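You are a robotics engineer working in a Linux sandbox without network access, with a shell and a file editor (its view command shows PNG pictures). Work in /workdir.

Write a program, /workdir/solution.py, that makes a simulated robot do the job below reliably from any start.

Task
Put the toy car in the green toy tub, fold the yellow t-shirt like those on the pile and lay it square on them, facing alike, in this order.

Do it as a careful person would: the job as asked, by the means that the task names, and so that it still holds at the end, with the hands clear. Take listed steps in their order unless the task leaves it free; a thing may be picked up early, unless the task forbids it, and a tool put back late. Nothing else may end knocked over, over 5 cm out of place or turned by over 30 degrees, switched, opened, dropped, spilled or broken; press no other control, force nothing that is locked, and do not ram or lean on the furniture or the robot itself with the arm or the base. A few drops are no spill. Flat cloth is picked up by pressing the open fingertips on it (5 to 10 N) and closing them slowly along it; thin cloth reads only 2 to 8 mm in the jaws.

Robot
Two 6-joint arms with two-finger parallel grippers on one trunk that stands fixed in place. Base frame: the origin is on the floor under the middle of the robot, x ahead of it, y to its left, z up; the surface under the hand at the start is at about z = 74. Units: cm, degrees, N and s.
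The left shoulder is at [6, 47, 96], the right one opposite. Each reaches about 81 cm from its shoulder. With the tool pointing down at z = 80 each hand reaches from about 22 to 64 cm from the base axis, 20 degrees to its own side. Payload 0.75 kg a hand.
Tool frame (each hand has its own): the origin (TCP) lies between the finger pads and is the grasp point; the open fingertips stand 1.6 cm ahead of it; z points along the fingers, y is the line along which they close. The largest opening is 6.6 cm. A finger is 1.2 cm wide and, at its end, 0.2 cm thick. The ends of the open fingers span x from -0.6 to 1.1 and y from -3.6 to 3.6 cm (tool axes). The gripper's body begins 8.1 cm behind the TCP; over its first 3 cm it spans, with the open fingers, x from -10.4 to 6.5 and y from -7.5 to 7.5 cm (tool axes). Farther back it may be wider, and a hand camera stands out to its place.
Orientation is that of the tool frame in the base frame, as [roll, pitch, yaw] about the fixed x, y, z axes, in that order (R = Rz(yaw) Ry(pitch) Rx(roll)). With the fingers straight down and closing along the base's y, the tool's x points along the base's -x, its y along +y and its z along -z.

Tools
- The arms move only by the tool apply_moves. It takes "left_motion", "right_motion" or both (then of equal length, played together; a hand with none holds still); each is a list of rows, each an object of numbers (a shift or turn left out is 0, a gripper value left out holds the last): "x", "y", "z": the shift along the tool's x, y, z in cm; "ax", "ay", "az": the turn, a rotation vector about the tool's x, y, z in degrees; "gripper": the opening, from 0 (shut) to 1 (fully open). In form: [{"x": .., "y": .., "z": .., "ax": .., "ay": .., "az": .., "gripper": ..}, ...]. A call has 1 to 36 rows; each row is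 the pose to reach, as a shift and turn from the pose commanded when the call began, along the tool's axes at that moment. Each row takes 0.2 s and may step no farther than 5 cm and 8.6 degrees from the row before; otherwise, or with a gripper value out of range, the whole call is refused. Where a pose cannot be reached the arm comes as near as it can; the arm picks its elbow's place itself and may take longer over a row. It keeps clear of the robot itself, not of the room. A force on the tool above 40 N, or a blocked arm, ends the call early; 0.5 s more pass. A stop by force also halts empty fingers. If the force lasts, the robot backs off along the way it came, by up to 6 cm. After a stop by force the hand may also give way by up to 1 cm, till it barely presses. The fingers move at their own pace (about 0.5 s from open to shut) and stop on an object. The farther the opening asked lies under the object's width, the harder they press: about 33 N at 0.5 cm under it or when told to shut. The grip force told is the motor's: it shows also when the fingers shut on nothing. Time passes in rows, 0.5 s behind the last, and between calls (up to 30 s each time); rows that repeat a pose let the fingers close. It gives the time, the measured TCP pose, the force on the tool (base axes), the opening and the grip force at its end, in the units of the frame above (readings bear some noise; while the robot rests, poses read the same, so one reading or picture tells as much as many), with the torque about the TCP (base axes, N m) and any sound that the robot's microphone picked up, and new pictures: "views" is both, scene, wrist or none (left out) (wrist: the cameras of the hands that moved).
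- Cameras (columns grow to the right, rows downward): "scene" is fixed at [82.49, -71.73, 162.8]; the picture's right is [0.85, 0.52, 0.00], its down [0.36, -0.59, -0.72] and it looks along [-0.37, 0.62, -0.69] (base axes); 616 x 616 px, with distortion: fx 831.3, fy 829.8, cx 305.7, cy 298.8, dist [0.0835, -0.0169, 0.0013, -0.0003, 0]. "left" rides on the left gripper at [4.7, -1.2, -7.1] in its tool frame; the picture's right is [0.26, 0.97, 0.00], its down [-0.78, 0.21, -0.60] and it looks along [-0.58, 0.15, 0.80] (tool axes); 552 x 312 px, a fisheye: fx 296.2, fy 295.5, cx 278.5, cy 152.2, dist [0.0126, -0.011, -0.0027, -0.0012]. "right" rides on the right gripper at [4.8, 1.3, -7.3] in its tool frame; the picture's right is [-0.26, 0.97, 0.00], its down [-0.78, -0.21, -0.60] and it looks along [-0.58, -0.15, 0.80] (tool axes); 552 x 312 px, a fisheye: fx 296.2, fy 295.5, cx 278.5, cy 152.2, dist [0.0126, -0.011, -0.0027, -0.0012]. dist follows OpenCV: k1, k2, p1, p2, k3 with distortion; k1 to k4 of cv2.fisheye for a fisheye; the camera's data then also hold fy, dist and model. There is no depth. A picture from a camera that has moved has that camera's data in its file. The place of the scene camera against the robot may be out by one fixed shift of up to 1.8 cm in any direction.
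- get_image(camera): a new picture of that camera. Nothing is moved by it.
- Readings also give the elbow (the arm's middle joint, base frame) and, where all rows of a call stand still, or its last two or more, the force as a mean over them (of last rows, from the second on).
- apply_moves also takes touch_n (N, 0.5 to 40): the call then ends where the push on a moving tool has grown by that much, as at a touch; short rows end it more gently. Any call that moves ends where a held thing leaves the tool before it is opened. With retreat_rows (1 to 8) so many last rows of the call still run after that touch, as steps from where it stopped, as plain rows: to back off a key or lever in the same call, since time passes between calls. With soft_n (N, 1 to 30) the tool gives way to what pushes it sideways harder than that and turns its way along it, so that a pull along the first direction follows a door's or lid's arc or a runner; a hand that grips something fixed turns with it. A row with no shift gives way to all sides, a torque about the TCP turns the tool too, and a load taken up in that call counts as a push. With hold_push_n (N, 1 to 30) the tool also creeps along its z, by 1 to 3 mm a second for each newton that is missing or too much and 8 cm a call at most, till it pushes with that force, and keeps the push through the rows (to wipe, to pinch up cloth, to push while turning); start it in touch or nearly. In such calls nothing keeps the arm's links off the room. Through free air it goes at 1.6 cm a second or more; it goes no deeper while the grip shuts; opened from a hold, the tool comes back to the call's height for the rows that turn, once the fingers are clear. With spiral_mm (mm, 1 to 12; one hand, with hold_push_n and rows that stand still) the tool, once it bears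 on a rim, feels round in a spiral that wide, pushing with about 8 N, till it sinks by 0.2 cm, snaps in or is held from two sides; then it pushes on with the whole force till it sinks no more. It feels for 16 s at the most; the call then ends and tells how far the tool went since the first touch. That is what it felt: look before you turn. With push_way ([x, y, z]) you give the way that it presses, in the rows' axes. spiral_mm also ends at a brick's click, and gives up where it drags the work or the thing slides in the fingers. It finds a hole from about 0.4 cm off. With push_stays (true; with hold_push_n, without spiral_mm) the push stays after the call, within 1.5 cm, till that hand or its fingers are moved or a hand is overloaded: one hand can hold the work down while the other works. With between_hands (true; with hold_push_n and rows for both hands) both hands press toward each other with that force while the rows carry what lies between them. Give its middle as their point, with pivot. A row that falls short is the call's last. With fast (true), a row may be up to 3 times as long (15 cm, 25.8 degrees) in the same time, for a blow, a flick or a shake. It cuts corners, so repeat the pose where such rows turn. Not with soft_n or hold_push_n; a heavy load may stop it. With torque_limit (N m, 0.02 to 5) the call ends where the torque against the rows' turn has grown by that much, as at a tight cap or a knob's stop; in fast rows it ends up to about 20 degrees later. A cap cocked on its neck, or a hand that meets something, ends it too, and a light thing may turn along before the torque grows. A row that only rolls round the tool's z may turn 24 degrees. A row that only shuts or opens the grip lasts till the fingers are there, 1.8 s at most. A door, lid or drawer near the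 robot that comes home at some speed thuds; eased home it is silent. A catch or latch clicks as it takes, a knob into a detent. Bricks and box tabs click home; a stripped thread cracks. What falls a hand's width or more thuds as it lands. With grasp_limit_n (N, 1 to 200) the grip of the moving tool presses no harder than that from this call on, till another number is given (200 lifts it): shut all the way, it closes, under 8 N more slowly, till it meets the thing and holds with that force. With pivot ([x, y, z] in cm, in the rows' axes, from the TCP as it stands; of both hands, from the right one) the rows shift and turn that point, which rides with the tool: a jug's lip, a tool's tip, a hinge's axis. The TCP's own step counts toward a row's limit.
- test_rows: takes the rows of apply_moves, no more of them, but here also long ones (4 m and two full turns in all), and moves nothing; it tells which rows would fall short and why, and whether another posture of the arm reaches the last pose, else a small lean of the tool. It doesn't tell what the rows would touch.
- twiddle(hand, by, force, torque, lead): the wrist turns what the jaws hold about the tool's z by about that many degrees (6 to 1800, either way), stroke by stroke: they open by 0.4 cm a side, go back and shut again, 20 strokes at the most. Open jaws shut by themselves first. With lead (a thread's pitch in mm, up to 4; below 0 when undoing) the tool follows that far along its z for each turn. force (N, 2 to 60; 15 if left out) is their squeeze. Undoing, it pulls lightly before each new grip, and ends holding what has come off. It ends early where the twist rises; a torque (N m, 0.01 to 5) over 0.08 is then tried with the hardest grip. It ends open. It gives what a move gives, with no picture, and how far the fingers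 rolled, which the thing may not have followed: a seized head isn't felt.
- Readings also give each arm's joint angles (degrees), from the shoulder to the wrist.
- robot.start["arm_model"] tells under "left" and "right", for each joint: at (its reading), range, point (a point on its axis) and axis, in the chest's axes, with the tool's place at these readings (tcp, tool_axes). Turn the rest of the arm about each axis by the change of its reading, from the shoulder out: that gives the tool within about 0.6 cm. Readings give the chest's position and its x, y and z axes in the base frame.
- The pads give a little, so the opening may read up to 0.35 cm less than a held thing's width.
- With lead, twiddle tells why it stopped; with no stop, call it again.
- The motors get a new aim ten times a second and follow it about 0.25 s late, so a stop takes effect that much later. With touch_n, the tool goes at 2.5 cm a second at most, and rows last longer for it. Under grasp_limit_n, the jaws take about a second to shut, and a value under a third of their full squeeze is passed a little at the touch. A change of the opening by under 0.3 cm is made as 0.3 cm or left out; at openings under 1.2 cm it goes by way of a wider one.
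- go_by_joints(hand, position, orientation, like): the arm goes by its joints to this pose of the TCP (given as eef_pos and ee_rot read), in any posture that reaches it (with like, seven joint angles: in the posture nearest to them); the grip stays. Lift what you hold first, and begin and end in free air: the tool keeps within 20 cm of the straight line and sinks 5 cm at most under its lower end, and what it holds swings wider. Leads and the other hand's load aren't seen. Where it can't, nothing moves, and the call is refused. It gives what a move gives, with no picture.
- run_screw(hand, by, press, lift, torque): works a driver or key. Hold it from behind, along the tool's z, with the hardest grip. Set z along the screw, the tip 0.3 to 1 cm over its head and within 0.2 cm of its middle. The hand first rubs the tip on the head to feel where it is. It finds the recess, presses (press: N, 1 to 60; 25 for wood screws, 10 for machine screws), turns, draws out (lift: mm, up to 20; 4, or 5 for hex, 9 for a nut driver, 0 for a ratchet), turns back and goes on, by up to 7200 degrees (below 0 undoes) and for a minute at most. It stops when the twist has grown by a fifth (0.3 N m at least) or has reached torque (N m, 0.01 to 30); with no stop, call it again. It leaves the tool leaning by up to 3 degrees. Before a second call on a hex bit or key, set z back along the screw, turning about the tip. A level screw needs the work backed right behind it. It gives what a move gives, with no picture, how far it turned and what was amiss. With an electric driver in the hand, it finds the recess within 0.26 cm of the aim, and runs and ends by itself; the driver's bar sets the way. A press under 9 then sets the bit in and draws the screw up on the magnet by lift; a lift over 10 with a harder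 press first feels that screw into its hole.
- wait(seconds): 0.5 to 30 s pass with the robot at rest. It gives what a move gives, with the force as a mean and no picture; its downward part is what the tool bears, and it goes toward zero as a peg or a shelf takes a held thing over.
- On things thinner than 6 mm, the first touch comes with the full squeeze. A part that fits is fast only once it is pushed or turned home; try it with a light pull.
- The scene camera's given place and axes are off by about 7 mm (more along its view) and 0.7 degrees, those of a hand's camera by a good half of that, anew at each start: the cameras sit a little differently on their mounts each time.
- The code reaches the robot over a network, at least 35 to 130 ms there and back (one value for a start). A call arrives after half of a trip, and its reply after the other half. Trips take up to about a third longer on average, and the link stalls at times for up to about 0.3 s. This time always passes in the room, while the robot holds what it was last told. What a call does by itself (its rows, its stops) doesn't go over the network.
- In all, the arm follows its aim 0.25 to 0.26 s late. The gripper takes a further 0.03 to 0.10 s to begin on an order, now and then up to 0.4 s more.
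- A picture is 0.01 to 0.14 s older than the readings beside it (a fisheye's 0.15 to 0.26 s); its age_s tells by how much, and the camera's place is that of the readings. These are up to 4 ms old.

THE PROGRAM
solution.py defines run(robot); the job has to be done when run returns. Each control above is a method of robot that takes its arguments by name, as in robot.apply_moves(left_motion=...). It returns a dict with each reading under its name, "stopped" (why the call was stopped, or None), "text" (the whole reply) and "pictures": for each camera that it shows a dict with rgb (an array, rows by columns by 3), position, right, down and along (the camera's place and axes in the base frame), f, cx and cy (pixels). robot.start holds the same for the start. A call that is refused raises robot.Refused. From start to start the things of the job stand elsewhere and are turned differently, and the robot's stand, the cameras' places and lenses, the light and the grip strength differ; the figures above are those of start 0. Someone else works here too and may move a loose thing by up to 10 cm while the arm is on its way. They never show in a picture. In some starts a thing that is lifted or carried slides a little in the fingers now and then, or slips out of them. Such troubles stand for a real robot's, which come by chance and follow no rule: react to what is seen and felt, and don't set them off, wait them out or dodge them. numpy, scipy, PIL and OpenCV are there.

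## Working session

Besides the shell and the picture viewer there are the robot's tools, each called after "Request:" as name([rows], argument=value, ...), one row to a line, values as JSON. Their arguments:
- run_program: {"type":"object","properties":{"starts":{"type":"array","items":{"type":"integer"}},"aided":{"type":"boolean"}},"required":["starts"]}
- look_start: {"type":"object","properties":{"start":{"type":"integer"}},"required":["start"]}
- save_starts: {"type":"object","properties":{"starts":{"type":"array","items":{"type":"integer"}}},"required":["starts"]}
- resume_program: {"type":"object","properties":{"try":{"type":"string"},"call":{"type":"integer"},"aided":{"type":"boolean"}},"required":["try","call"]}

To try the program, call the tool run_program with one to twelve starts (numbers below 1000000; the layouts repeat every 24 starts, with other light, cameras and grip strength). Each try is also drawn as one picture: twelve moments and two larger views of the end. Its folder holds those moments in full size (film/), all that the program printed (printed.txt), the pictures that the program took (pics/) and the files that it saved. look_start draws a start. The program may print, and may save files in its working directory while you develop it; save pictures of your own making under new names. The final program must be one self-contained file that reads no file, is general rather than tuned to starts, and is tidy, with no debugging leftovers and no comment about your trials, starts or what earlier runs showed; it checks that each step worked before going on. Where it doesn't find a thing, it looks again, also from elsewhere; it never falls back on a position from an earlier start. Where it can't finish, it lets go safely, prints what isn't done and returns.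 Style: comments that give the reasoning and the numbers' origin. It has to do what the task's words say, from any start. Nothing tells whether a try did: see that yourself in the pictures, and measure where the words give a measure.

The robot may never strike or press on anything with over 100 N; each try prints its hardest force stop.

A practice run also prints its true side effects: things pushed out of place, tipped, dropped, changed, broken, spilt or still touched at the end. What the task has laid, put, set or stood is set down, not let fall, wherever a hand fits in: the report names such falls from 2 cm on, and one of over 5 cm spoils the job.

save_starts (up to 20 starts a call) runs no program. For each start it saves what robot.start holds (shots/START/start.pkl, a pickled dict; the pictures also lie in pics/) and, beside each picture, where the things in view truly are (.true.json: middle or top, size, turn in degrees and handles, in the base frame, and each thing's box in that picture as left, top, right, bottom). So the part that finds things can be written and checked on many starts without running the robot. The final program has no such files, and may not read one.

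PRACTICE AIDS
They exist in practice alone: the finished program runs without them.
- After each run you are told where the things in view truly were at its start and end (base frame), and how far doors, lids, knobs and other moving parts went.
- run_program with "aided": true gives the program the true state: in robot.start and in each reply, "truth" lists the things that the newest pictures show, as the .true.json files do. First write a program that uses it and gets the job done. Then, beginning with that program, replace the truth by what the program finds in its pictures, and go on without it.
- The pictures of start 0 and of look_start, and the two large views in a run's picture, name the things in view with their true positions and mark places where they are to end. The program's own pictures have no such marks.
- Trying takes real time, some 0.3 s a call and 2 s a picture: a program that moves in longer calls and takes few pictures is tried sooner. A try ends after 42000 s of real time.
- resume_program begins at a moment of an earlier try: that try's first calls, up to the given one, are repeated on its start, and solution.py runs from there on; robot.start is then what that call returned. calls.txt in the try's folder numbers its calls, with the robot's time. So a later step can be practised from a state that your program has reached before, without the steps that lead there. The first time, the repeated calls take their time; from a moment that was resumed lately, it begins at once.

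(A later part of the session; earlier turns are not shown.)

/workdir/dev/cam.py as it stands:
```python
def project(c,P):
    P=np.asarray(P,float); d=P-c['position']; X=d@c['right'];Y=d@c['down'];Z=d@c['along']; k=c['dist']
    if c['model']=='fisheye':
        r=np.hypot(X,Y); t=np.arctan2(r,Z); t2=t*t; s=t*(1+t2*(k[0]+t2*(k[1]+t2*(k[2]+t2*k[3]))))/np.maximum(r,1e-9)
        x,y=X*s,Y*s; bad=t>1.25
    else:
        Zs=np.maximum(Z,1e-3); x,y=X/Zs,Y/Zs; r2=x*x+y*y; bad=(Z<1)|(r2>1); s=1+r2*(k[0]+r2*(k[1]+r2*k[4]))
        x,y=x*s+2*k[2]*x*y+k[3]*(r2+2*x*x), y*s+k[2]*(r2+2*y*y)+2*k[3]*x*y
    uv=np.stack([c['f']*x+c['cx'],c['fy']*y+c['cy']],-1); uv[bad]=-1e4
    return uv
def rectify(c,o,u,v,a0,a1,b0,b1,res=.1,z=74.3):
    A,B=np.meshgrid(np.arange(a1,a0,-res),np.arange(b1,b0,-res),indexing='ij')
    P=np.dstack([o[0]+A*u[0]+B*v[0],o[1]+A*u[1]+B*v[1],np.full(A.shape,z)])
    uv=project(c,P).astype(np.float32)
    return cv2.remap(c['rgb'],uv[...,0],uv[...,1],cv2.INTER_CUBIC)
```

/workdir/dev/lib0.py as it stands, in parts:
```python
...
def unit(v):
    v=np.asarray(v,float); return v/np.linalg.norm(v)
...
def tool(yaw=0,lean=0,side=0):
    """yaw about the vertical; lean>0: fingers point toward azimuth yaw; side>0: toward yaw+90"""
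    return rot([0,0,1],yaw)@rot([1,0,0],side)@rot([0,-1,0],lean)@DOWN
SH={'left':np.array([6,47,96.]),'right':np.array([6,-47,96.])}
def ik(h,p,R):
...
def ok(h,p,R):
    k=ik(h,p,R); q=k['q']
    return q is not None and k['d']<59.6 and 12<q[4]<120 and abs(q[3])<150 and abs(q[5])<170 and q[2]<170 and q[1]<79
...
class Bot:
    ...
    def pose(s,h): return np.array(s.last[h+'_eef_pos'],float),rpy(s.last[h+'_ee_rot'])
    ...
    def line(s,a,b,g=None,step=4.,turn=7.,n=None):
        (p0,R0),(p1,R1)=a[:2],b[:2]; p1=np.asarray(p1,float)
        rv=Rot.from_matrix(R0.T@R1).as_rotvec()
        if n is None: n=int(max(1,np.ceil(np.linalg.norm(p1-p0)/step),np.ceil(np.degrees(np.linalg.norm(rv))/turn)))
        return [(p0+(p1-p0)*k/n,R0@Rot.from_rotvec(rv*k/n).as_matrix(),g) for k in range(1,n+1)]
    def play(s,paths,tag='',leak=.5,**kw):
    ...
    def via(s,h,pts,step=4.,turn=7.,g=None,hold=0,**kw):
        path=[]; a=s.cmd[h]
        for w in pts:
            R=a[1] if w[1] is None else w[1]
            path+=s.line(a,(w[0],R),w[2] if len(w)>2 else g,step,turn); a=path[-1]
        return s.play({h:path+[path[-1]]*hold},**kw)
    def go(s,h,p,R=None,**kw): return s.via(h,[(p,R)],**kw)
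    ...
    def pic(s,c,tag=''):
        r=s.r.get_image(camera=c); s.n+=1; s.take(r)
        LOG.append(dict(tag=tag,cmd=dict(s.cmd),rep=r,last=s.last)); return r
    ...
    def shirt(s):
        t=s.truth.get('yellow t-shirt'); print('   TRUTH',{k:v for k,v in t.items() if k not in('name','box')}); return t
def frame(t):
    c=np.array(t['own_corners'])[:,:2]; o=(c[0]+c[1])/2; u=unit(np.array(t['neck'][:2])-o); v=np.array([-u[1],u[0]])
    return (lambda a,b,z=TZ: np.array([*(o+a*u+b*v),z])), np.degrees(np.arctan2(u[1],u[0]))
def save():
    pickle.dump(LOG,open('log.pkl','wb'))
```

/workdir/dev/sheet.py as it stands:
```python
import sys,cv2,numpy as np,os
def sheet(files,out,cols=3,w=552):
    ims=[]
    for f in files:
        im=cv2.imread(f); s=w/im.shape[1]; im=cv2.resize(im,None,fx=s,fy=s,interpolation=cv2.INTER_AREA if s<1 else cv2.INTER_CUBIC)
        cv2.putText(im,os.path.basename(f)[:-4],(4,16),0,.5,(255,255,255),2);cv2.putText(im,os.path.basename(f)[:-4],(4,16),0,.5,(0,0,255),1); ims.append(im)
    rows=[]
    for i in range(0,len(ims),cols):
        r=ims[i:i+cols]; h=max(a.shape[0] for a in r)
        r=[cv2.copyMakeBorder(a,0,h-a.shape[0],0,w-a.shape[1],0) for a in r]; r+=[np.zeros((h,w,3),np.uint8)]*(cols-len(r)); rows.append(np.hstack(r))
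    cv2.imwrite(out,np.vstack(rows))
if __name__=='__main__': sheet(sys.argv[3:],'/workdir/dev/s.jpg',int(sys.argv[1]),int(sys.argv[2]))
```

View /workdir/dev/s.jpg

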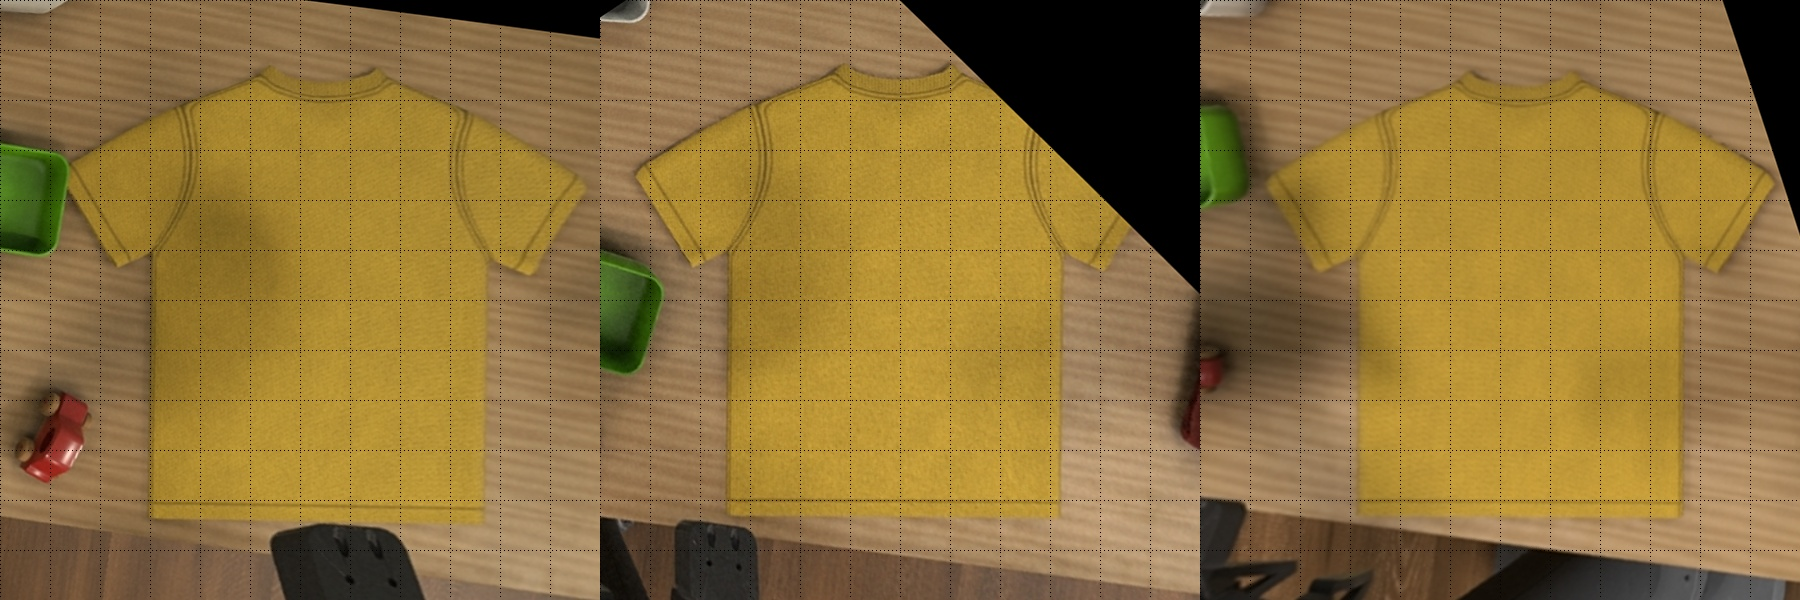

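```bash
cd /workdir
cat >> dev/lib0.py <<'E'
CAM={'left':(np.array([4.7,-1.2,-7.1]),np.array([[.26,.97,0],[-.78,.21,-.6],[-.58,.15,.8]])),
     'right':(np.array([4.8,1.3,-7.3]),np.array([[-.26,.97,0],[-.78,-.21,-.6],[-.58,-.15,.8]]))}
def look_pose(h,c,target,down):
    al=unit(np.asarray(target,float)-c); d=unit(np.asarray(down,float)-al*(al@down)); C=np.array([np.cross(d,al),d,al])
    R=Rot.from_matrix(C.T@CAM[h][1]).as_matrix()
    return np.asarray(c,float)-R@CAM[h][0],R
def azim(h,p): return np.degrees(np.arctan2(p[1]-SH[h][1],p[0]-SH[h][0]))
def posed(h,tip,yaw,pref=0):
    """tool pose with the fingertips at tip, leaning no more than needed"""
    for dy in (0,.25,.5,.75,1):
        y=yaw+dy*(azim(h,tip)-yaw)
        for l in sorted(np.arange(-45,46 if tip[2]<78 else 80,1.),key=lambda l:abs(l-pref)):
            R=tool(y,l); p=tip-1.6*R[:,2]
            if ok(h,p,R): return p,R
    print('UNREACHABLE',tip,yaw); return p,R
def pinch2(b,h,inner,out,w=3.,F=7,z=TZ+.4,pref=0,views='both',yaw=None):
    """inner fingertip stays at `inner`; the other starts w further along `out`"""
    out=unit([out[0],out[1],0]); tip=np.array([inner[0],inner[1],z])+out*w/2
    if yaw is None: yaw=(np.degrees(np.arctan2(out[1],out[0]))-90+90)%180-90
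    p,R=posed(h,tip+[0,0,.0],yaw,pref); g=w/6.6
    p2,R2=posed(h,tip+[0,0,4],yaw,pref)
    b.via(h,[(p2,R2),(p+[0,0,.5],R)],g=g,tag='above',hold=1)
    c=b.cmd[h]; e=p-b.pose(h)[0]; e[2]=0
    way=[float(v) for v in c[1].T@[0,0,-1]]
    o=R[:,1]*np.sign(R[:,1]@out)
    b.play({h:[(c[0]+e,c[1],g)]*5+[(c[0]+e-o*w/2*k,c[1],float(g*(1-k))) for k in np.linspace(.125,1,8)]+[(c[0]+e-o*w/2,c[1],0.)]*2},hold_push_n=F,push_way=way,tag='pinch',views=views)
    return yaw
def tipof(b,h):
    p,R=b.pose(h); return p+1.6*R[:,2]
def snap(b,tag=''):
    b.pic('scene',tag); b.pic('left',tag); return b.shirt()
E
cat > dev/e3.py <<'E'
def fold_side(b,S,yaw,sg,G,out,w=3.,hk=.6,bf=9.2):
    h='right'; o=S(out[0],sg*out[1])-S(0,0)
    y0=pinch2(b,h,S(G[0],sg*G[1]),o,w,views='wrist'); snap(b)
    p=tipof(b,h); q=S(G[0],sg*(2*bf-G[1]),TZ+1.5); L=np.linalg.norm(q-p)/2
    y1=2*yaw-y0
    T=np.linspace(0,1,13)[1:]
    W=[posed(h,p+(q-p)*t+UP*hk*L*min(1,np.sin(np.pi*t)*1.15),y0+(y1-y0)*t) for t in T]
    b.via(h,W[:6],step=2,tag='arc1',leak=0); snap(b)
    b.via(h,W[6:],step=2,tag='arc2',leak=0,views='wrist'); snap(b)
    c=b.cmd[h]; d=unit((q-p)*[1,1,0])
    b.play({h:[(c[0]+d*w/2*k,c[1],float(k*w/6.6)) for k in (.25,.5,.75,1,1)]},tag='open',leak=0)
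    b.via(h,[posed(h,q+d*3+UP*3,y1),posed(h,q+d*3+UP*8,yaw)],tag='up')
    b.go(h,[35,-45,98],tool(0),tag='away'); snap(b)
def run(robot):
    b=Bot(robot); h='right'; t0=time.time()
    t=b.shirt(); S,yaw=frame(t)
    b.via('left',[([38,15,108],tool(-80,30)),look_pose('left',[47,-5,114],S(21,0),S(-1,0)-S(0,0))],tag='obs')
    v=0 if t['centre'][0]>50 else 1 if t['centre'][1]>-26 else 2
    n=np.array([-.52,.86])
    if v==0: GR=np.array([32.6,25.0])-3.7*n; GL=np.array([26.2,21.1])-3.7*n; oR=oL=n
    if v==1: GR=GL=np.array([29.4,23.1])-3.7*n; oR=oL=n
    if v==2: GR=GL=np.array([26.2,21.1])-3.7*n; oR=oL=n
    fold_side(b,S,yaw,-1,GR,oR)
    t=b.shirt(); c=np.array(t['own_corners'])[:,:2]
    # frame from the left half
    ang=np.arctan2(*(c[2]-c[1])[::-1])-np.arctan2(8.5,34.6); u=np.array([np.cos(ang),np.sin(ang)]); vv=np.array([-u[1],u[0]]); o=c[1]-16.65*vv
    S=lambda a,bb,z=TZ: np.array([*(o+a*u+bb*vv),z]); yaw=np.degrees(ang); print('yaw',yaw)
    fold_side(b,S,yaw,1,GL,oL)
    print('real',time.time()-t0)
    save()
E
cat dev/lib0.py dev/e3.py > solution.py
python3 - <<'E'
exec(open('dev/lib0.py').read())
for c in ([47,-5,114],[45,-8,116],[42,-10,114]):
    p,R=look_pose('left',c,[50,-24,74],np.array([-1,-.12,0])); print(p,R[:,2],ik('left',p,R),ok('left',p,R))
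    b=Bot.line(None,([38,15,108],tool(-80,30)),(p,R)); print([np.round(ik('left',*w[:2])['q']).tolist() for w in b[::2]])
E
```

```text
[ 47.93053738  -8.60153366 106.24738396] [ 0.64744159 -0.26992026 -0.71271484] {'d': np.float64(62.94058914938275), 'q': None} FalseAttributeError: 'NoneType' object has no attribute 'rint'

The above exception was the direct cause of the following exception:

Traceback (most recent call last):
  File "<stdin>", line 4, in <module>
TypeError: loop of ufunc does not support argument 0 of type NoneType which has no callable rint method
```

```bash
cd /workdir; python3 - <<'E'
exec(open('dev/lib0.py').read())
np.set_printoptions(precision=1,suppress=True)
for c in ([42,-4,113],[40,-6,113],[36,-10,112],[34,-10,114]):
    p,R=look_pose('left',c,[50,-24,74],np.array([-1,-.12,0])); print(p,R[:,2],ik('left',p,R),ok('left',p,R))
    b=Bot.line(None,([36,12,108],tool(-80,30)),(p,R)); print([ik('left',*w[:2])['q'] for w in b[::3]])
E
```

```text
[ 43.9  -7.8 105.5] [ 0.7 -0.3 -0.6] {'d': np.float64(59.166212728050944), 'q': array([-64.8,  55.7,  36. ,  37.6,  64.5, 106.1])} True
[array([-43.9,  17.4,  83.2, -15.6,  67.3,  44.8]), array([-49.9,  25. ,  72.5,  -3.6,  70.1,  52.7]), array([-55. ,  32.5,  62.5,   7.6,  72.1,  62.5]), array([-59.2,  39.9,  53.3,  18.1,  72.5,  74.2]), array([-62.4,  46.9,  45.3,  27.4,  70.7,  87.2]), array([-64.4,  53.5,  38.3,  35.4,  66.4, 101.2])]
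[ 42.3  -9.4 105.4] [ 0.8 -0.2 -0.6] {'d': np.float64(60.28997479031023), 'q': array([-68. ,  63.3,  22.5,  41. ,  72.4, 107.8])} False
[array([-44.1,  17.5,  83. , -15.3,  67.5,  44.4]), array([-50.9,  25.5,  71.5,  -2.4,  71.1,  51.3]), array([-56.7,  33.9,  60.2,   9.6,  74.3,  60.8]), array([-61.5,  42.4,  49.3,  20.7,  76.2,  72.6]), array([-65. ,  50.9,  38.6,  30.7,  75.9,  86.3]), array([-67.4,  59.8,  27.3,  38.9,  73.4, 101.9])]
[ 39.1 -12.7 104.5] [ 0.8 -0.1 -0.6] {'d': np.float64(62.57184223450275), 'q': None} False
[array([-44.5,  17.5,  82.9, -14.9,  67.7,  43.5]), array([-52.4,  26.1,  70.8,  -1. ,  72.4,  48.2]), array([-59.2,  35.5,  57.9,  11.8,  77.7,  56.1]), array([-64.8,  46. ,  43.6,  23.7,  82.5,  67.4]), array([-69.1,  59.4,  23.9,  34.6,  87.2,  83. ]), None]
[ 37.4 -12.5 106.5] [ 0.8 -0.1 -0.5] {'d': np.float64(62.769252670045105), 'q': None} False
[array([-44.7,  17.4,  82.8, -14.7,  67.9,  43.3]), array([-53. ,  25.8,  70.3,  -0.4,  73.5,  47.5]), array([-60.2,  35.2,  56.8,  12.7,  79.7,  55.3]), array([-66.1,  45.9,  41.7,  25. ,  85.4,  67. ]), array([-70.7,  61.7,  16.9,  36.4,  92.5,  84.8]), None]
```

```bash
cd /workdir; sed -i "s/(\[38,15,108\],tool(-80,30)),look_pose('left',\[47,-5,114\],S(21,0),S(-1,0)-S(0,0))/([36,12,108],tool(-80,30)),look_pose('left',[41,-3,113],S(21,0),S(-1,0)-S(0,0))/" dev/e3.py; cat dev/lib0.py dev/e3.py > solution.py
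```

```text
(no output)
```

Request:
run_program(starts=[22,3,16], aided=true)

```text
start 22: the program ran to its end; ended at 45 s after 31 calls; force stops 0; side effects: none; picture: runs/006_start22/film.png
truly, at the start (base frame, cm): toy car middle [35.0, 0.7, 76.2], turned -21.0 degrees; toy tub top [57.2, 11.8, 74.4], turned -91.0 degrees; yellow t-shirt middle [53.1, -23.9, 74.2], its own corners (two of the hem, then the upper outer ends) [[32.2, -43.3, 74.2], [28.1, -10.2, 74.2], [61.4, 2.5, 74.3], [67.6, -47.6, 74.3]], the middle of its top edge [73.2, -21.5, 74.2], 100% lying open; green toy tub middle [57.2, 11.8, 76.2], turned -91.0 degrees; folded blue t-shirt middle [49.7, -69.2, 77.1], turned -77.0 degrees
truly, at the end (base frame, cm): toy car middle [35.0, 0.7, 76.2], turned -21.0 degrees; toy tub top [57.2, 11.8, 74.4], turned -91.0 degrees; yellow t-shirt middle [54.7, -23.8, 74.8], its own corners (two of the hem, then the upper outer ends) [[33.6, -34.2, 74.7], [31.4, -18.1, 74.7], [58.1, -18.9, 77.2], [67.2, -20.0, 76.2]], the middle of its top edge [74.7, -22.0, 74.2], 53% lying open; folded blue t-shirt middle [49.7, -69.2, 77.1], turned -77.0 degrees; green toy tub middle [57.2, 11.8, 76.2], turned -91.0 degrees; folded red t-shirt middle [50.7, -67.9, 75.0], turned -79.0 degrees
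  
   TRUTH {'centre': [53.9, -20.5, 74.5], 'corners': [[29.1, -11.0, 74.2], [32.9, -35.8, 75.3], [75.3, -27.9, 74.5], [62.1, 2.4, 74.2]], 'top_z': 77.7, 'own_corners': [[33.3, -34.6, 74.7], [29.1, -11.0, 74.2], [62.1, 2.4, 74.2], [66.2, -17.9, 76.6]], 'lies_open': 0.76, 'neck': [74.3, -20.8, 74.2]}
   TRUTH {'centre': [53.9, -20.5, 74.5], 'corners': [[29.1, -11.0, 74.2], [32.9, -35.8, 75.3], [75.3, -27.9, 74.5], [62.1, 2.4, 74.2]], 'top_z': 77.7, 'own_corners': [[33.3, -34.6, 74.7], [29.1, -11.0, 74.2], [62.1, 2.4, 74.2], [66.2, -17.9, 76.6]], 'lies_open': 0.76, 'neck': [74.3, -20.8, 74.2]}
yaw 8.297908223780675
17 above r t 29.7 cmd [55.4 -4.8 76.4] err [-0.1  0.1  0.5] F [1.4, 2.5, 3.3] op 3.0 0.0  
18 pinch r t 33.3 cmd [56.4 -6.1 76.7] err [-0.4  1.2 -1. ] F [-5.0, -1.4, 9.3] op 0.44 5.3  
   TRUTH {'centre': [53.9, -20.1, 74.5], 'corners': [[29.0, -10.7, 74.2], [33.2, -35.7, 75.3], [75.3, -27.4, 74.5], [61.4, 3.0, 74.4]], 'top_z': 77.7, 'own_corners': [[33.5, -34.3, 74.7], [29.0, -10.7, 74.2], [61.4, 3.0, 74.4], [66.1, -17.5, 76.6]], 'lies_open': 0.76, 'neck': [74.2, -20.3, 74.2]}
21 arc1 r t 35.9 cmd [ 57.7 -13.8  82. ] err [-0.2 -1.1 -3. ] F [16.6, 10.9, -5.4] op 0.4 4.8  
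   TRUTH {'centre': [53.8, -21.2, 74.8], 'corners': [[29.5, -11.1, 75.7], [33.1, -35.7, 75.3], [75.4, -27.3, 74.6], [70.4, -10.2, 76.0]], 'top_z': 78.6, 'own_corners': [[33.5, -34.3, 74.7], [29.5, -11.1, 75.7], [56.0, -8.4, 74.6], [66.1, -17.5, 76.6]], 'lies_open': 0.64, 'neck': [74.1, -20.3, 74.2]}
24 arc2 r t 38.2 cmd [ 59.3 -22.9  77.1] err [-0.1 -0.2 -0.8] F [10.9, 5.6, 3.8] op 0.4 5.2  
   TRUTH {'centre': [54.2, -23.1, 74.8], 'corners': [[30.6, -16.0, 75.6], [33.0, -35.6, 75.3], [75.6, -27.5, 74.6], [72.2, -12.5, 74.5]], 'top_z': 79.3, 'own_corners': [[33.4, -34.2, 74.7], [30.5, -18.3, 74.7], [57.4, -18.5, 78.0], [66.4, -18.7, 76.2]], 'lies_open': 0.52, 'neck': [74.1, -20.5, 74.2]}
27 open r t 40.5 cmd [ 59.5 -24.4  77.1] err [-0.2 -0.  -0.9] F [12.5, 7.2, 4.0] op 2.8 1.1  
28 up r t 42.2 cmd [ 59.7 -25.9  85.1] err [-0.5 -1.2 -3. ] F [1.9, 1.1, -4.9] op 3.08 0.0  
29 away r t 44.6 cmd [ 35. -45.  98.] err [ 0.4 -0.2  0.1] F [8.1, 1.1, 1.6] op 3.08 0.0  
   TRUTH {'centre': [54.7, -23.8, 74.8], 'corners': [[31.5, -15.4, 75.1], [33.2, -35.5, 75.3], [76.0, -29.0, 74.5], [72.4, -13.3, 75.0]], 'top_z': 78.6, 'own_corners': [[33.6, -34.2, 74.7], [31.4, -18.1, 74.7], [58.1, -18.9, 77.2], [67.2, -20.0, 76.2]], 'lies_open': 0.53, 'neck': [74.7, -22.0, 74.2]}
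real 298.4477028846741

start 3: the program ran to its end; ended at 42 s after 31 calls; force stops 1, the hardest at 40 N; side effects: none; picture: runs/006_start3/film.png
truly, at the start (base frame, cm): toy car middle [22.9, -3.1, 76.2], turned -28.0 degrees; toy tub top [43.2, 8.4, 74.4], turned -88.0 degrees; yellow t-shirt middle [48.1, -23.9, 74.2], its own corners (two of the hem, then the upper outer ends) [[27.2, -43.3, 74.2], [23.1, -10.2, 74.2], [56.4, 2.5, 74.3], [62.6, -47.6, 74.3]], the middle of its top edge [68.2, -21.5, 74.2], 100% lying open; green toy tub middle [43.2, 8.4, 76.2], turned -88.0 degrees; folded blue t-shirt middle [44.7, -66.3, 77.1], turned -72.0 degrees; folded red t-shirt middle [45.7, -65.2, 75.0], turned -75.0 degrees
truly, at the end (base frame, cm): toy car middle [22.9, -3.1, 76.2], turned -28.0 degrees; toy tub top [43.2, 8.4, 74.4], turned -88.0 degrees; yellow t-shirt middle [48.7, -21.2, 74.5], its own corners (two of the hem, then the upper outer ends) [[27.8, -36.1, 74.7], [23.9, -11.1, 74.2], [57.1, 2.1, 74.1], [60.1, -20.1, 76.8]], the middle of its top edge [69.0, -21.4, 74.2], 79% lying open; folded blue t-shirt middle [44.7, -66.3, 77.1], turned -72.0 degrees; folded red t-shirt middle [45.7, -65.2, 75.0], turned -75.0 degrees; green toy tub middle [43.2, 8.4, 76.2], turned -88.0 degrees
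 74.2]}
   TRUTH {'centre': [48.6, -21.2, 74.5], 'corners': [[23.9, -11.1, 74.2], [27.9, -37.6, 75.2], [69.6, -29.3, 74.7], [56.8, 2.0, 74.1]], 'top_z': 76.8, 'own_corners': [[27.8, -36.1, 74.7], [23.9, -11.1, 74.2], [56.8, 2.0, 74.1], [60.1, -20.1, 76.8]], 'lies_open': 0.79, 'neck': [69.0, -21.4, 74.2]}
yaw 7.909049368779747
17 above r t 28.6 cmd [53.2 -2.7 76.4] err [-0.3 -0.2  0. ] F [-15.0, -15.4, 2.7] op 3.02 0.1  
  !! not ok pinch [0, 1, 2, 3, 4, 5, 6, 7, 8, 9, 10, 11, 12, 13, 14] {'d': np.float64(59.429536631256575), 'q': array([42.23760487, 79.22521602, 33.61693984, -1.35673634, 62.65555428,
        3.65811201])}
18 pinch r t 30.4 cmd [54.3 -3.7 76.4] err [-0.7  1.5  0.2] F [13.3, 12.7, -2.2] op 2.61 0.0 stopped in row 6 (right hand): the force on the tool passed its limit at 40 N (the reading 
   TRUTH {'centre': [48.7, -21.2, 74.5], 'corners': [[23.9, -11.1, 74.2], [27.9, -37.6, 75.2], [69.6, -29.3, 74.7], [57.1, 2.1, 74.1]], 'top_z': 76.8, 'own_corners': [[27.8, -36.1, 74.7], [23.9, -11.1, 74.2], [57.1, 2.1, 74.1], [60.1, -20.1, 76.8]], 'lies_open': 0.79, 'neck': [69.0, -21.4, 74.2]}
21 arc1 r t 33.4 cmd [ 55.6 -13.4  83.9] err [-0.3 -0.  -0.6] F [-1.6, -1.2, -3.5] op 2.9 0.0  
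   TRUTH {'centre': [48.7, -21.2, 74.5], 'corners': [[23.9, -11.1, 74.2], [27.9, -37.6, 75.2], [69.6, -29.3, 74.7], [57.1, 2.1, 74.1]], 'top_z': 76.8, 'own_corners': [[27.8, -36.1, 74.7], [23.9, -11.1, 74.2], [57.1, 2.1, 74.1], [60.1, -20.1, 76.8]], 'lies_open': 0.79, 'neck': [69.0, -21.4, 74.2]}
24 arc2 r t 36.4 cmd [ 57.4 -24.8  77.1] err [-0.3  0.3 -0.3] F [16.2, 7.2, -4.3] op 2.9 0.1  
   TRUTH {'centre': [48.7, -21.2, 74.5], 'corners': [[23.9, -11.1, 74.2], [27.9, -37.6, 75.2], [69.6, -29.3, 74.7], [57.1, 2.1, 74.1]], 'top_z': 76.8, 'own_corners': [[27.8, -36.1, 74.7], [23.9, -11.1, 74.2], [57.1, 2.1, 74.1], [60.1, -20.1, 76.8]], 'lies_open': 0.79, 'neck': [69.0, -21.4, 74.2]}
27 open r t 38.2 cmd [ 57.6 -26.3  77.1] err [-0.4  0.5 -0.6] F [17.1, 8.2, -5.1] op 3.04 0.0  
28 up r t 40.0 cmd [ 57.9 -27.8  85.1] err [-0.5  0.1 -1. ] F [-0.6, 0.3, -5.1] op 3.04 0.0  
29 away r t 42.2 cmd [ 35. -45.  98.] err [0.3 0.3 0.3] F [6.5, 2.2, 3.0] op 3.04 0.1  
   TRUTH {'centre': [48.7, -21.2, 74.5], 'corners': [[23.9, -11.1, 74.2], [27.9, -37.6, 75.2], [69.6, -29.3, 74.7], [57.1, 2.1, 74.1]], 'top_z': 76.8, 'own_corners': [[27.8, -36.1, 74.7], [23.9, -11.1, 74.2], [57.1, 2.1, 74.1], [60.1, -20.1, 76.8]], 'lies_open': 0.79, 'neck': [69.0, -21.4, 74.2]}
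real 206.68839240074158

start 16: the program ran to its end; ended at 40 s after 31 calls; force stops 0; side effects: none; picture: runs/006_start16/film.png
truly, at the start (base frame, cm): toy car middle [36.5, 7.2, 76.2], turned 20.0 degrees; toy tub top [56.4, 10.5, 74.4], turned -89.0 degrees; yellow t-shirt middle [48.1, -28.9, 74.2], its own corners (two of the hem, then the upper outer ends) [[27.2, -48.3, 74.2], [23.1, -15.2, 74.2], [56.4, -2.5, 74.3], [62.6, -52.6, 74.3]], the middle of its top edge [68.2, -26.5, 74.2], 100% lying open; folded blue t-shirt middle [41.4, -64.3, 77.1], turned -95.0 degrees; folded red t-shirt middle [42.4, -64.5, 75.0], turned -98.0 degrees; green toy tub middle [56.4, 10.5, 76.2], turned -89.0 degrees
truly, at the end (base frame, cm): toy car middle [36.5, 7.2, 76.2], turned 20.0 degrees; toy tub top [56.4, 10.5, 74.4], turned -89.0 degrees; yellow t-shirt middle [49.4, -30.8, 74.8], its own corners (two of the hem, then the upper outer ends) [[27.1, -40.2, 74.7], [26.9, -23.4, 74.6], [58.0, -24.7, 76.7], [61.2, -32.7, 76.0]], the middle of its top edge [69.4, -29.6, 74.2], 52% lying open; folded blue t-shirt middle [41.4, -64.3, 77.1], turned -95.0 degrees; folded red t-shirt middle [42.4, -64.5, 75.0], turned -98.0 degrees; green toy tub middle [56.4, 10.5, 76.2], turned -89.0 degrees
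48.2, -26.7, 74.5], 'corners': [[23.7, -16.2, 74.2], [27.3, -42.7, 75.2], [70.6, -32.5, 74.2], [56.7, -3.4, 74.1]], 'top_z': 77.0, 'own_corners': [[27.1, -41.1, 74.7], [23.7, -16.2, 74.2], [56.7, -3.4, 74.1], [59.7, -30.3, 76.1]], 'lies_open': 0.79, 'neck': [68.5, -27.3, 74.2]}
   TRUTH {'centre': [48.2, -26.7, 74.5], 'corners': [[23.7, -16.2, 74.2], [27.3, -42.7, 75.2], [70.6, -32.5, 74.2], [56.7, -3.4, 74.1]], 'top_z': 77.0, 'own_corners': [[27.1, -41.1, 74.7], [23.7, -16.2, 74.2], [56.7, -3.4, 74.1], [59.7, -30.3, 76.1]], 'lies_open': 0.79, 'neck': [68.5, -27.3, 74.2]}
yaw 7.397991407887264
17 above r t 26.3 cmd [ 50.5 -10.1  76.5] err [-0.  -0.1 -0. ] F [-14.3, -12.5, 3.0] op 2.95 0.0  
18 pinch r t 30.0 cmd [ 51.4 -11.3  76.5] err [-0.1  1.1 -0.9] F [-11.1, -7.3, 9.9] op 0.31 29.1  
   TRUTH {'centre': [48.3, -26.0, 74.5], 'corners': [[23.8, -15.6, 74.2], [27.5, -42.2, 75.2], [69.5, -33.5, 74.2], [56.0, -3.0, 74.2]], 'top_z': 77.0, 'own_corners': [[27.3, -40.5, 74.7], [23.8, -15.6, 74.2], [56.0, -3.0, 74.2], [59.8, -29.5, 76.1]], 'lies_open': 0.78, 'neck': [68.5, -26.3, 74.2]}
21 arc1 r t 32.5 cmd [ 52.5 -19.4  82. ] err [-0.1 -0.8 -2.2] F [14.3, 8.2, -3.4] op 0.29 27.9  
   TRUTH {'centre': [48.3, -27.4, 74.9], 'corners': [[24.4, -18.7, 75.3], [27.5, -42.2, 75.2], [69.6, -33.5, 74.2], [65.8, -17.0, 75.7]], 'top_z': 79.3, 'own_corners': [[27.3, -40.5, 74.7], [24.4, -20.5, 75.8], [51.7, -15.1, 74.6], [59.9, -29.6, 76.1]], 'lies_open': 0.62, 'neck': [68.5, -26.3, 74.2]}
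24 arc2 r t 34.8 cmd [ 53.7 -28.6  77.1] err [ 0.1 -0.2 -0.5] F [3.0, 2.2, 2.8] op 0.29 28.7  
   TRUTH {'centre': [49.0, -29.8, 74.8], 'corners': [[25.8, -22.0, 75.5], [27.4, -42.1, 75.1], [70.1, -34.9, 74.3], [67.6, -20.0, 75.0]], 'top_z': 80.2, 'own_corners': [[27.2, -40.3, 74.7], [26.2, -23.4, 74.7], [56.2, -23.3, 77.4], [60.9, -31.2, 76.0]], 'lies_open': 0.52, 'neck': [69.0, -27.7, 74.2]}
27 open r t 36.5 cmd [ 53.9 -30.1  77.1] err [ 0.  -0.1 -0.8] F [7.5, 4.7, 2.5] op 3.05 0.8  
28 up r t 38.2 cmd [ 54.  -31.6  85.1] err [-0.6 -1.1 -2.2] F [-1.0, 0.4, -5.0] op 3.04 0.2  
29 away r t 40.2 cmd [ 35. -45.  98.] err [ 0.4 -0.2 -0.3] F [7.7, 1.6, 0.9] op 3.04 0.0  
   TRUTH {'centre': [49.4, -30.8, 74.8], 'corners': [[26.6, -21.9, 75.5], [27.2, -42.0, 75.1], [70.2, -36.8, 74.3], [68.3, -21.7, 74.9]], 'top_z': 79.9, 'own_corners': [[27.1, -40.2, 74.7], [26.9, -23.4, 74.6], [58.0, -24.7, 76.7], [61.2, -32.7, 76.0]], 'lies_open': 0.52, 'neck': [69.4, -29.6, 74.2]}
real 280.77752685546875
```

```bash
cd /workdir; ls runs
```

```text
003_start3
004_start3
005_start22
006_start16
006_start22
006_start3
```

```bash
cd /workdir
cd runs; python3 ../dev/sheet.py 4 450 $(for s in 22 3 16; do ls 006_start$s/pics/*_left.png | tail -n +2; done); ls 006_start22/pics/*.png | xargs -n1 basename | tr '\n' ' '
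```

```text
000_left.png 000_right.png 000_scene.png 004_right.png 006_scene.png 007_left.png 009_scene.png 010_left.png 011_right.png 012_scene.png 013_left.png 018_scene.png 019_left.png 021_right.png 023_scene.png 024_left.png 026_scene.png 027_left.png 028_right.png 029_scene.png 030_left.png 035_scene.png 036_left.png 
```

View /workdir/dev/s.jpg

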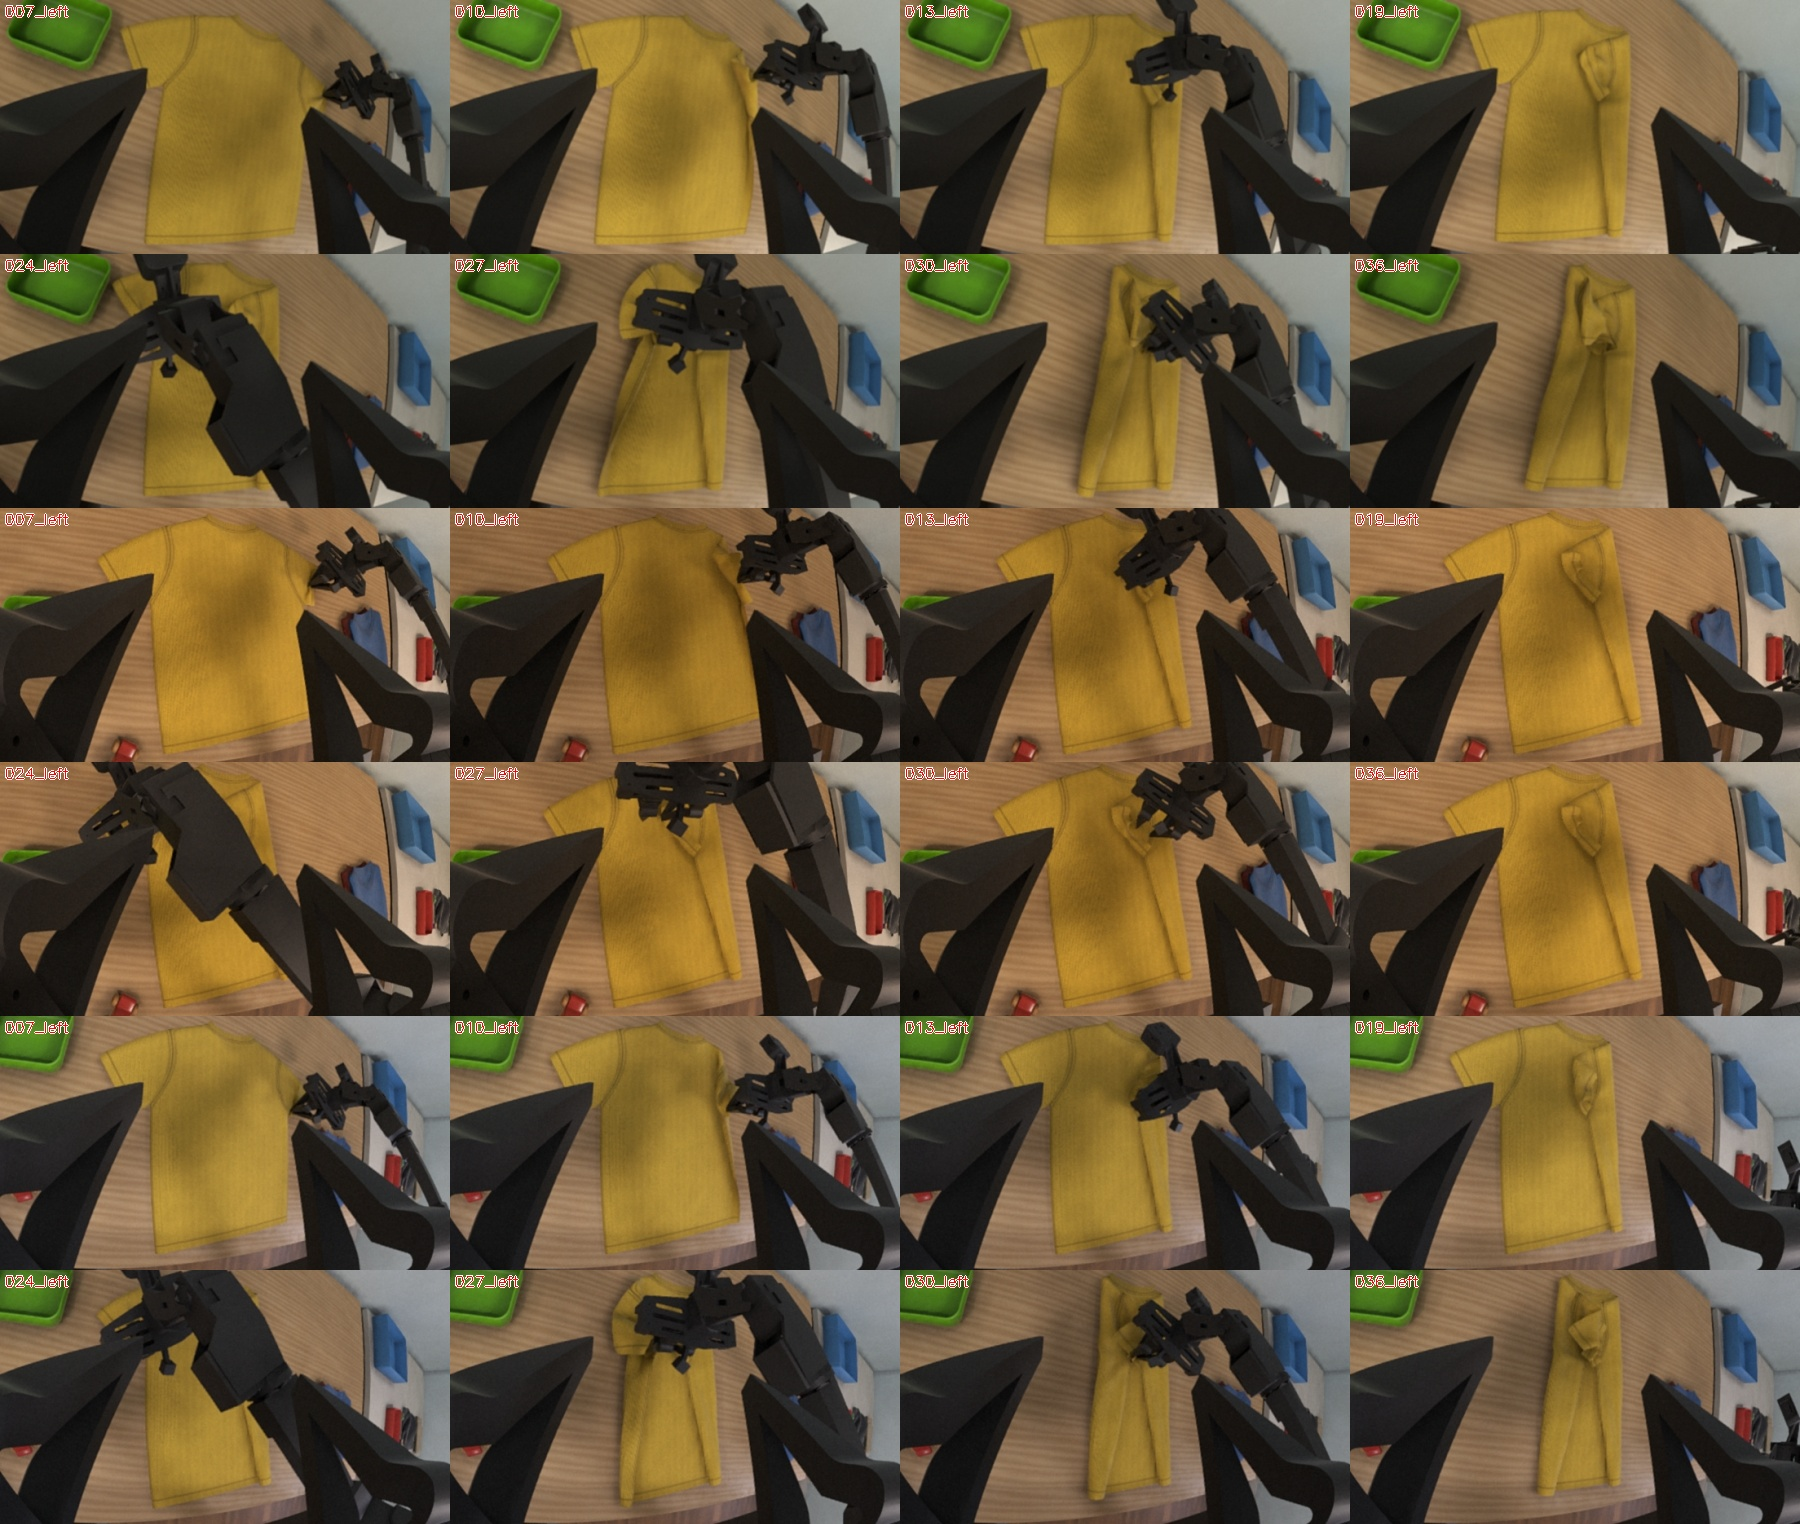

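```bash
cd /workdir; cat > dev/view.py <<'E'
import sys,cv2,numpy as np,os,json,glob
exec(open('/workdir/dev/cam.py').read())
def load(f):
    c=json.load(open(f[:-4]+'.json')); c={k:(np.array(v) if isinstance(v,list) else v) for k,v in c.items()}
    c['rgb']=cv2.imread(f); return c
def crop(f,box,size=440):
    """crop of the picture round a world box (x0,x1,y0,y1)"""
    c=load(f); P=np.array([[x,y,z] for x in box[:2] for y in box[2:4] for z in (74,box[4] if len(box)>4 else 78)],float)
    uv=project(c,P); uv=uv[uv[:,0]>-9e3]; m=(uv.min(0)+uv.max(0))/2; r=(uv.max(0)-uv.min(0)).max()/2
    s=size/2/r; M=np.array([[s,0,size/2-s*m[0]],[0,s,size/2-s*m[1]]])
    im=cv2.warpAffine(c['rgb'],M,(size,size),flags=cv2.INTER_CUBIC)
    t=f.split('/')[-3][4:]+' '+os.path.basename(f)[:-4]
    cv2.putText(im,t,(4,16),0,.5,(255,255,255),3);cv2.putText(im,t,(4,16),0,.5,(0,0,255),1); return im
def grid(ims,cols,out='/workdir/dev/s.jpg'):
    ims=list(ims)
    while len(ims)%cols: ims.append(np.zeros_like(ims[0]))
    cv2.imwrite(out,np.vstack([np.hstack(ims[i:i+cols]) for i in range(0,len(ims),cols)]))
E
python3 - <<'E'
exec(open('dev/view.py').read())
ims=[]
for s in (22,16):
    for f in sorted(glob.glob(f'runs/006_start{s}/pics/*_scene.png'))[1:]:
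        ims.append(crop(f,(48,72,-45,-8),400))
grid(ims,4)
E
```

```text
(no output)
```

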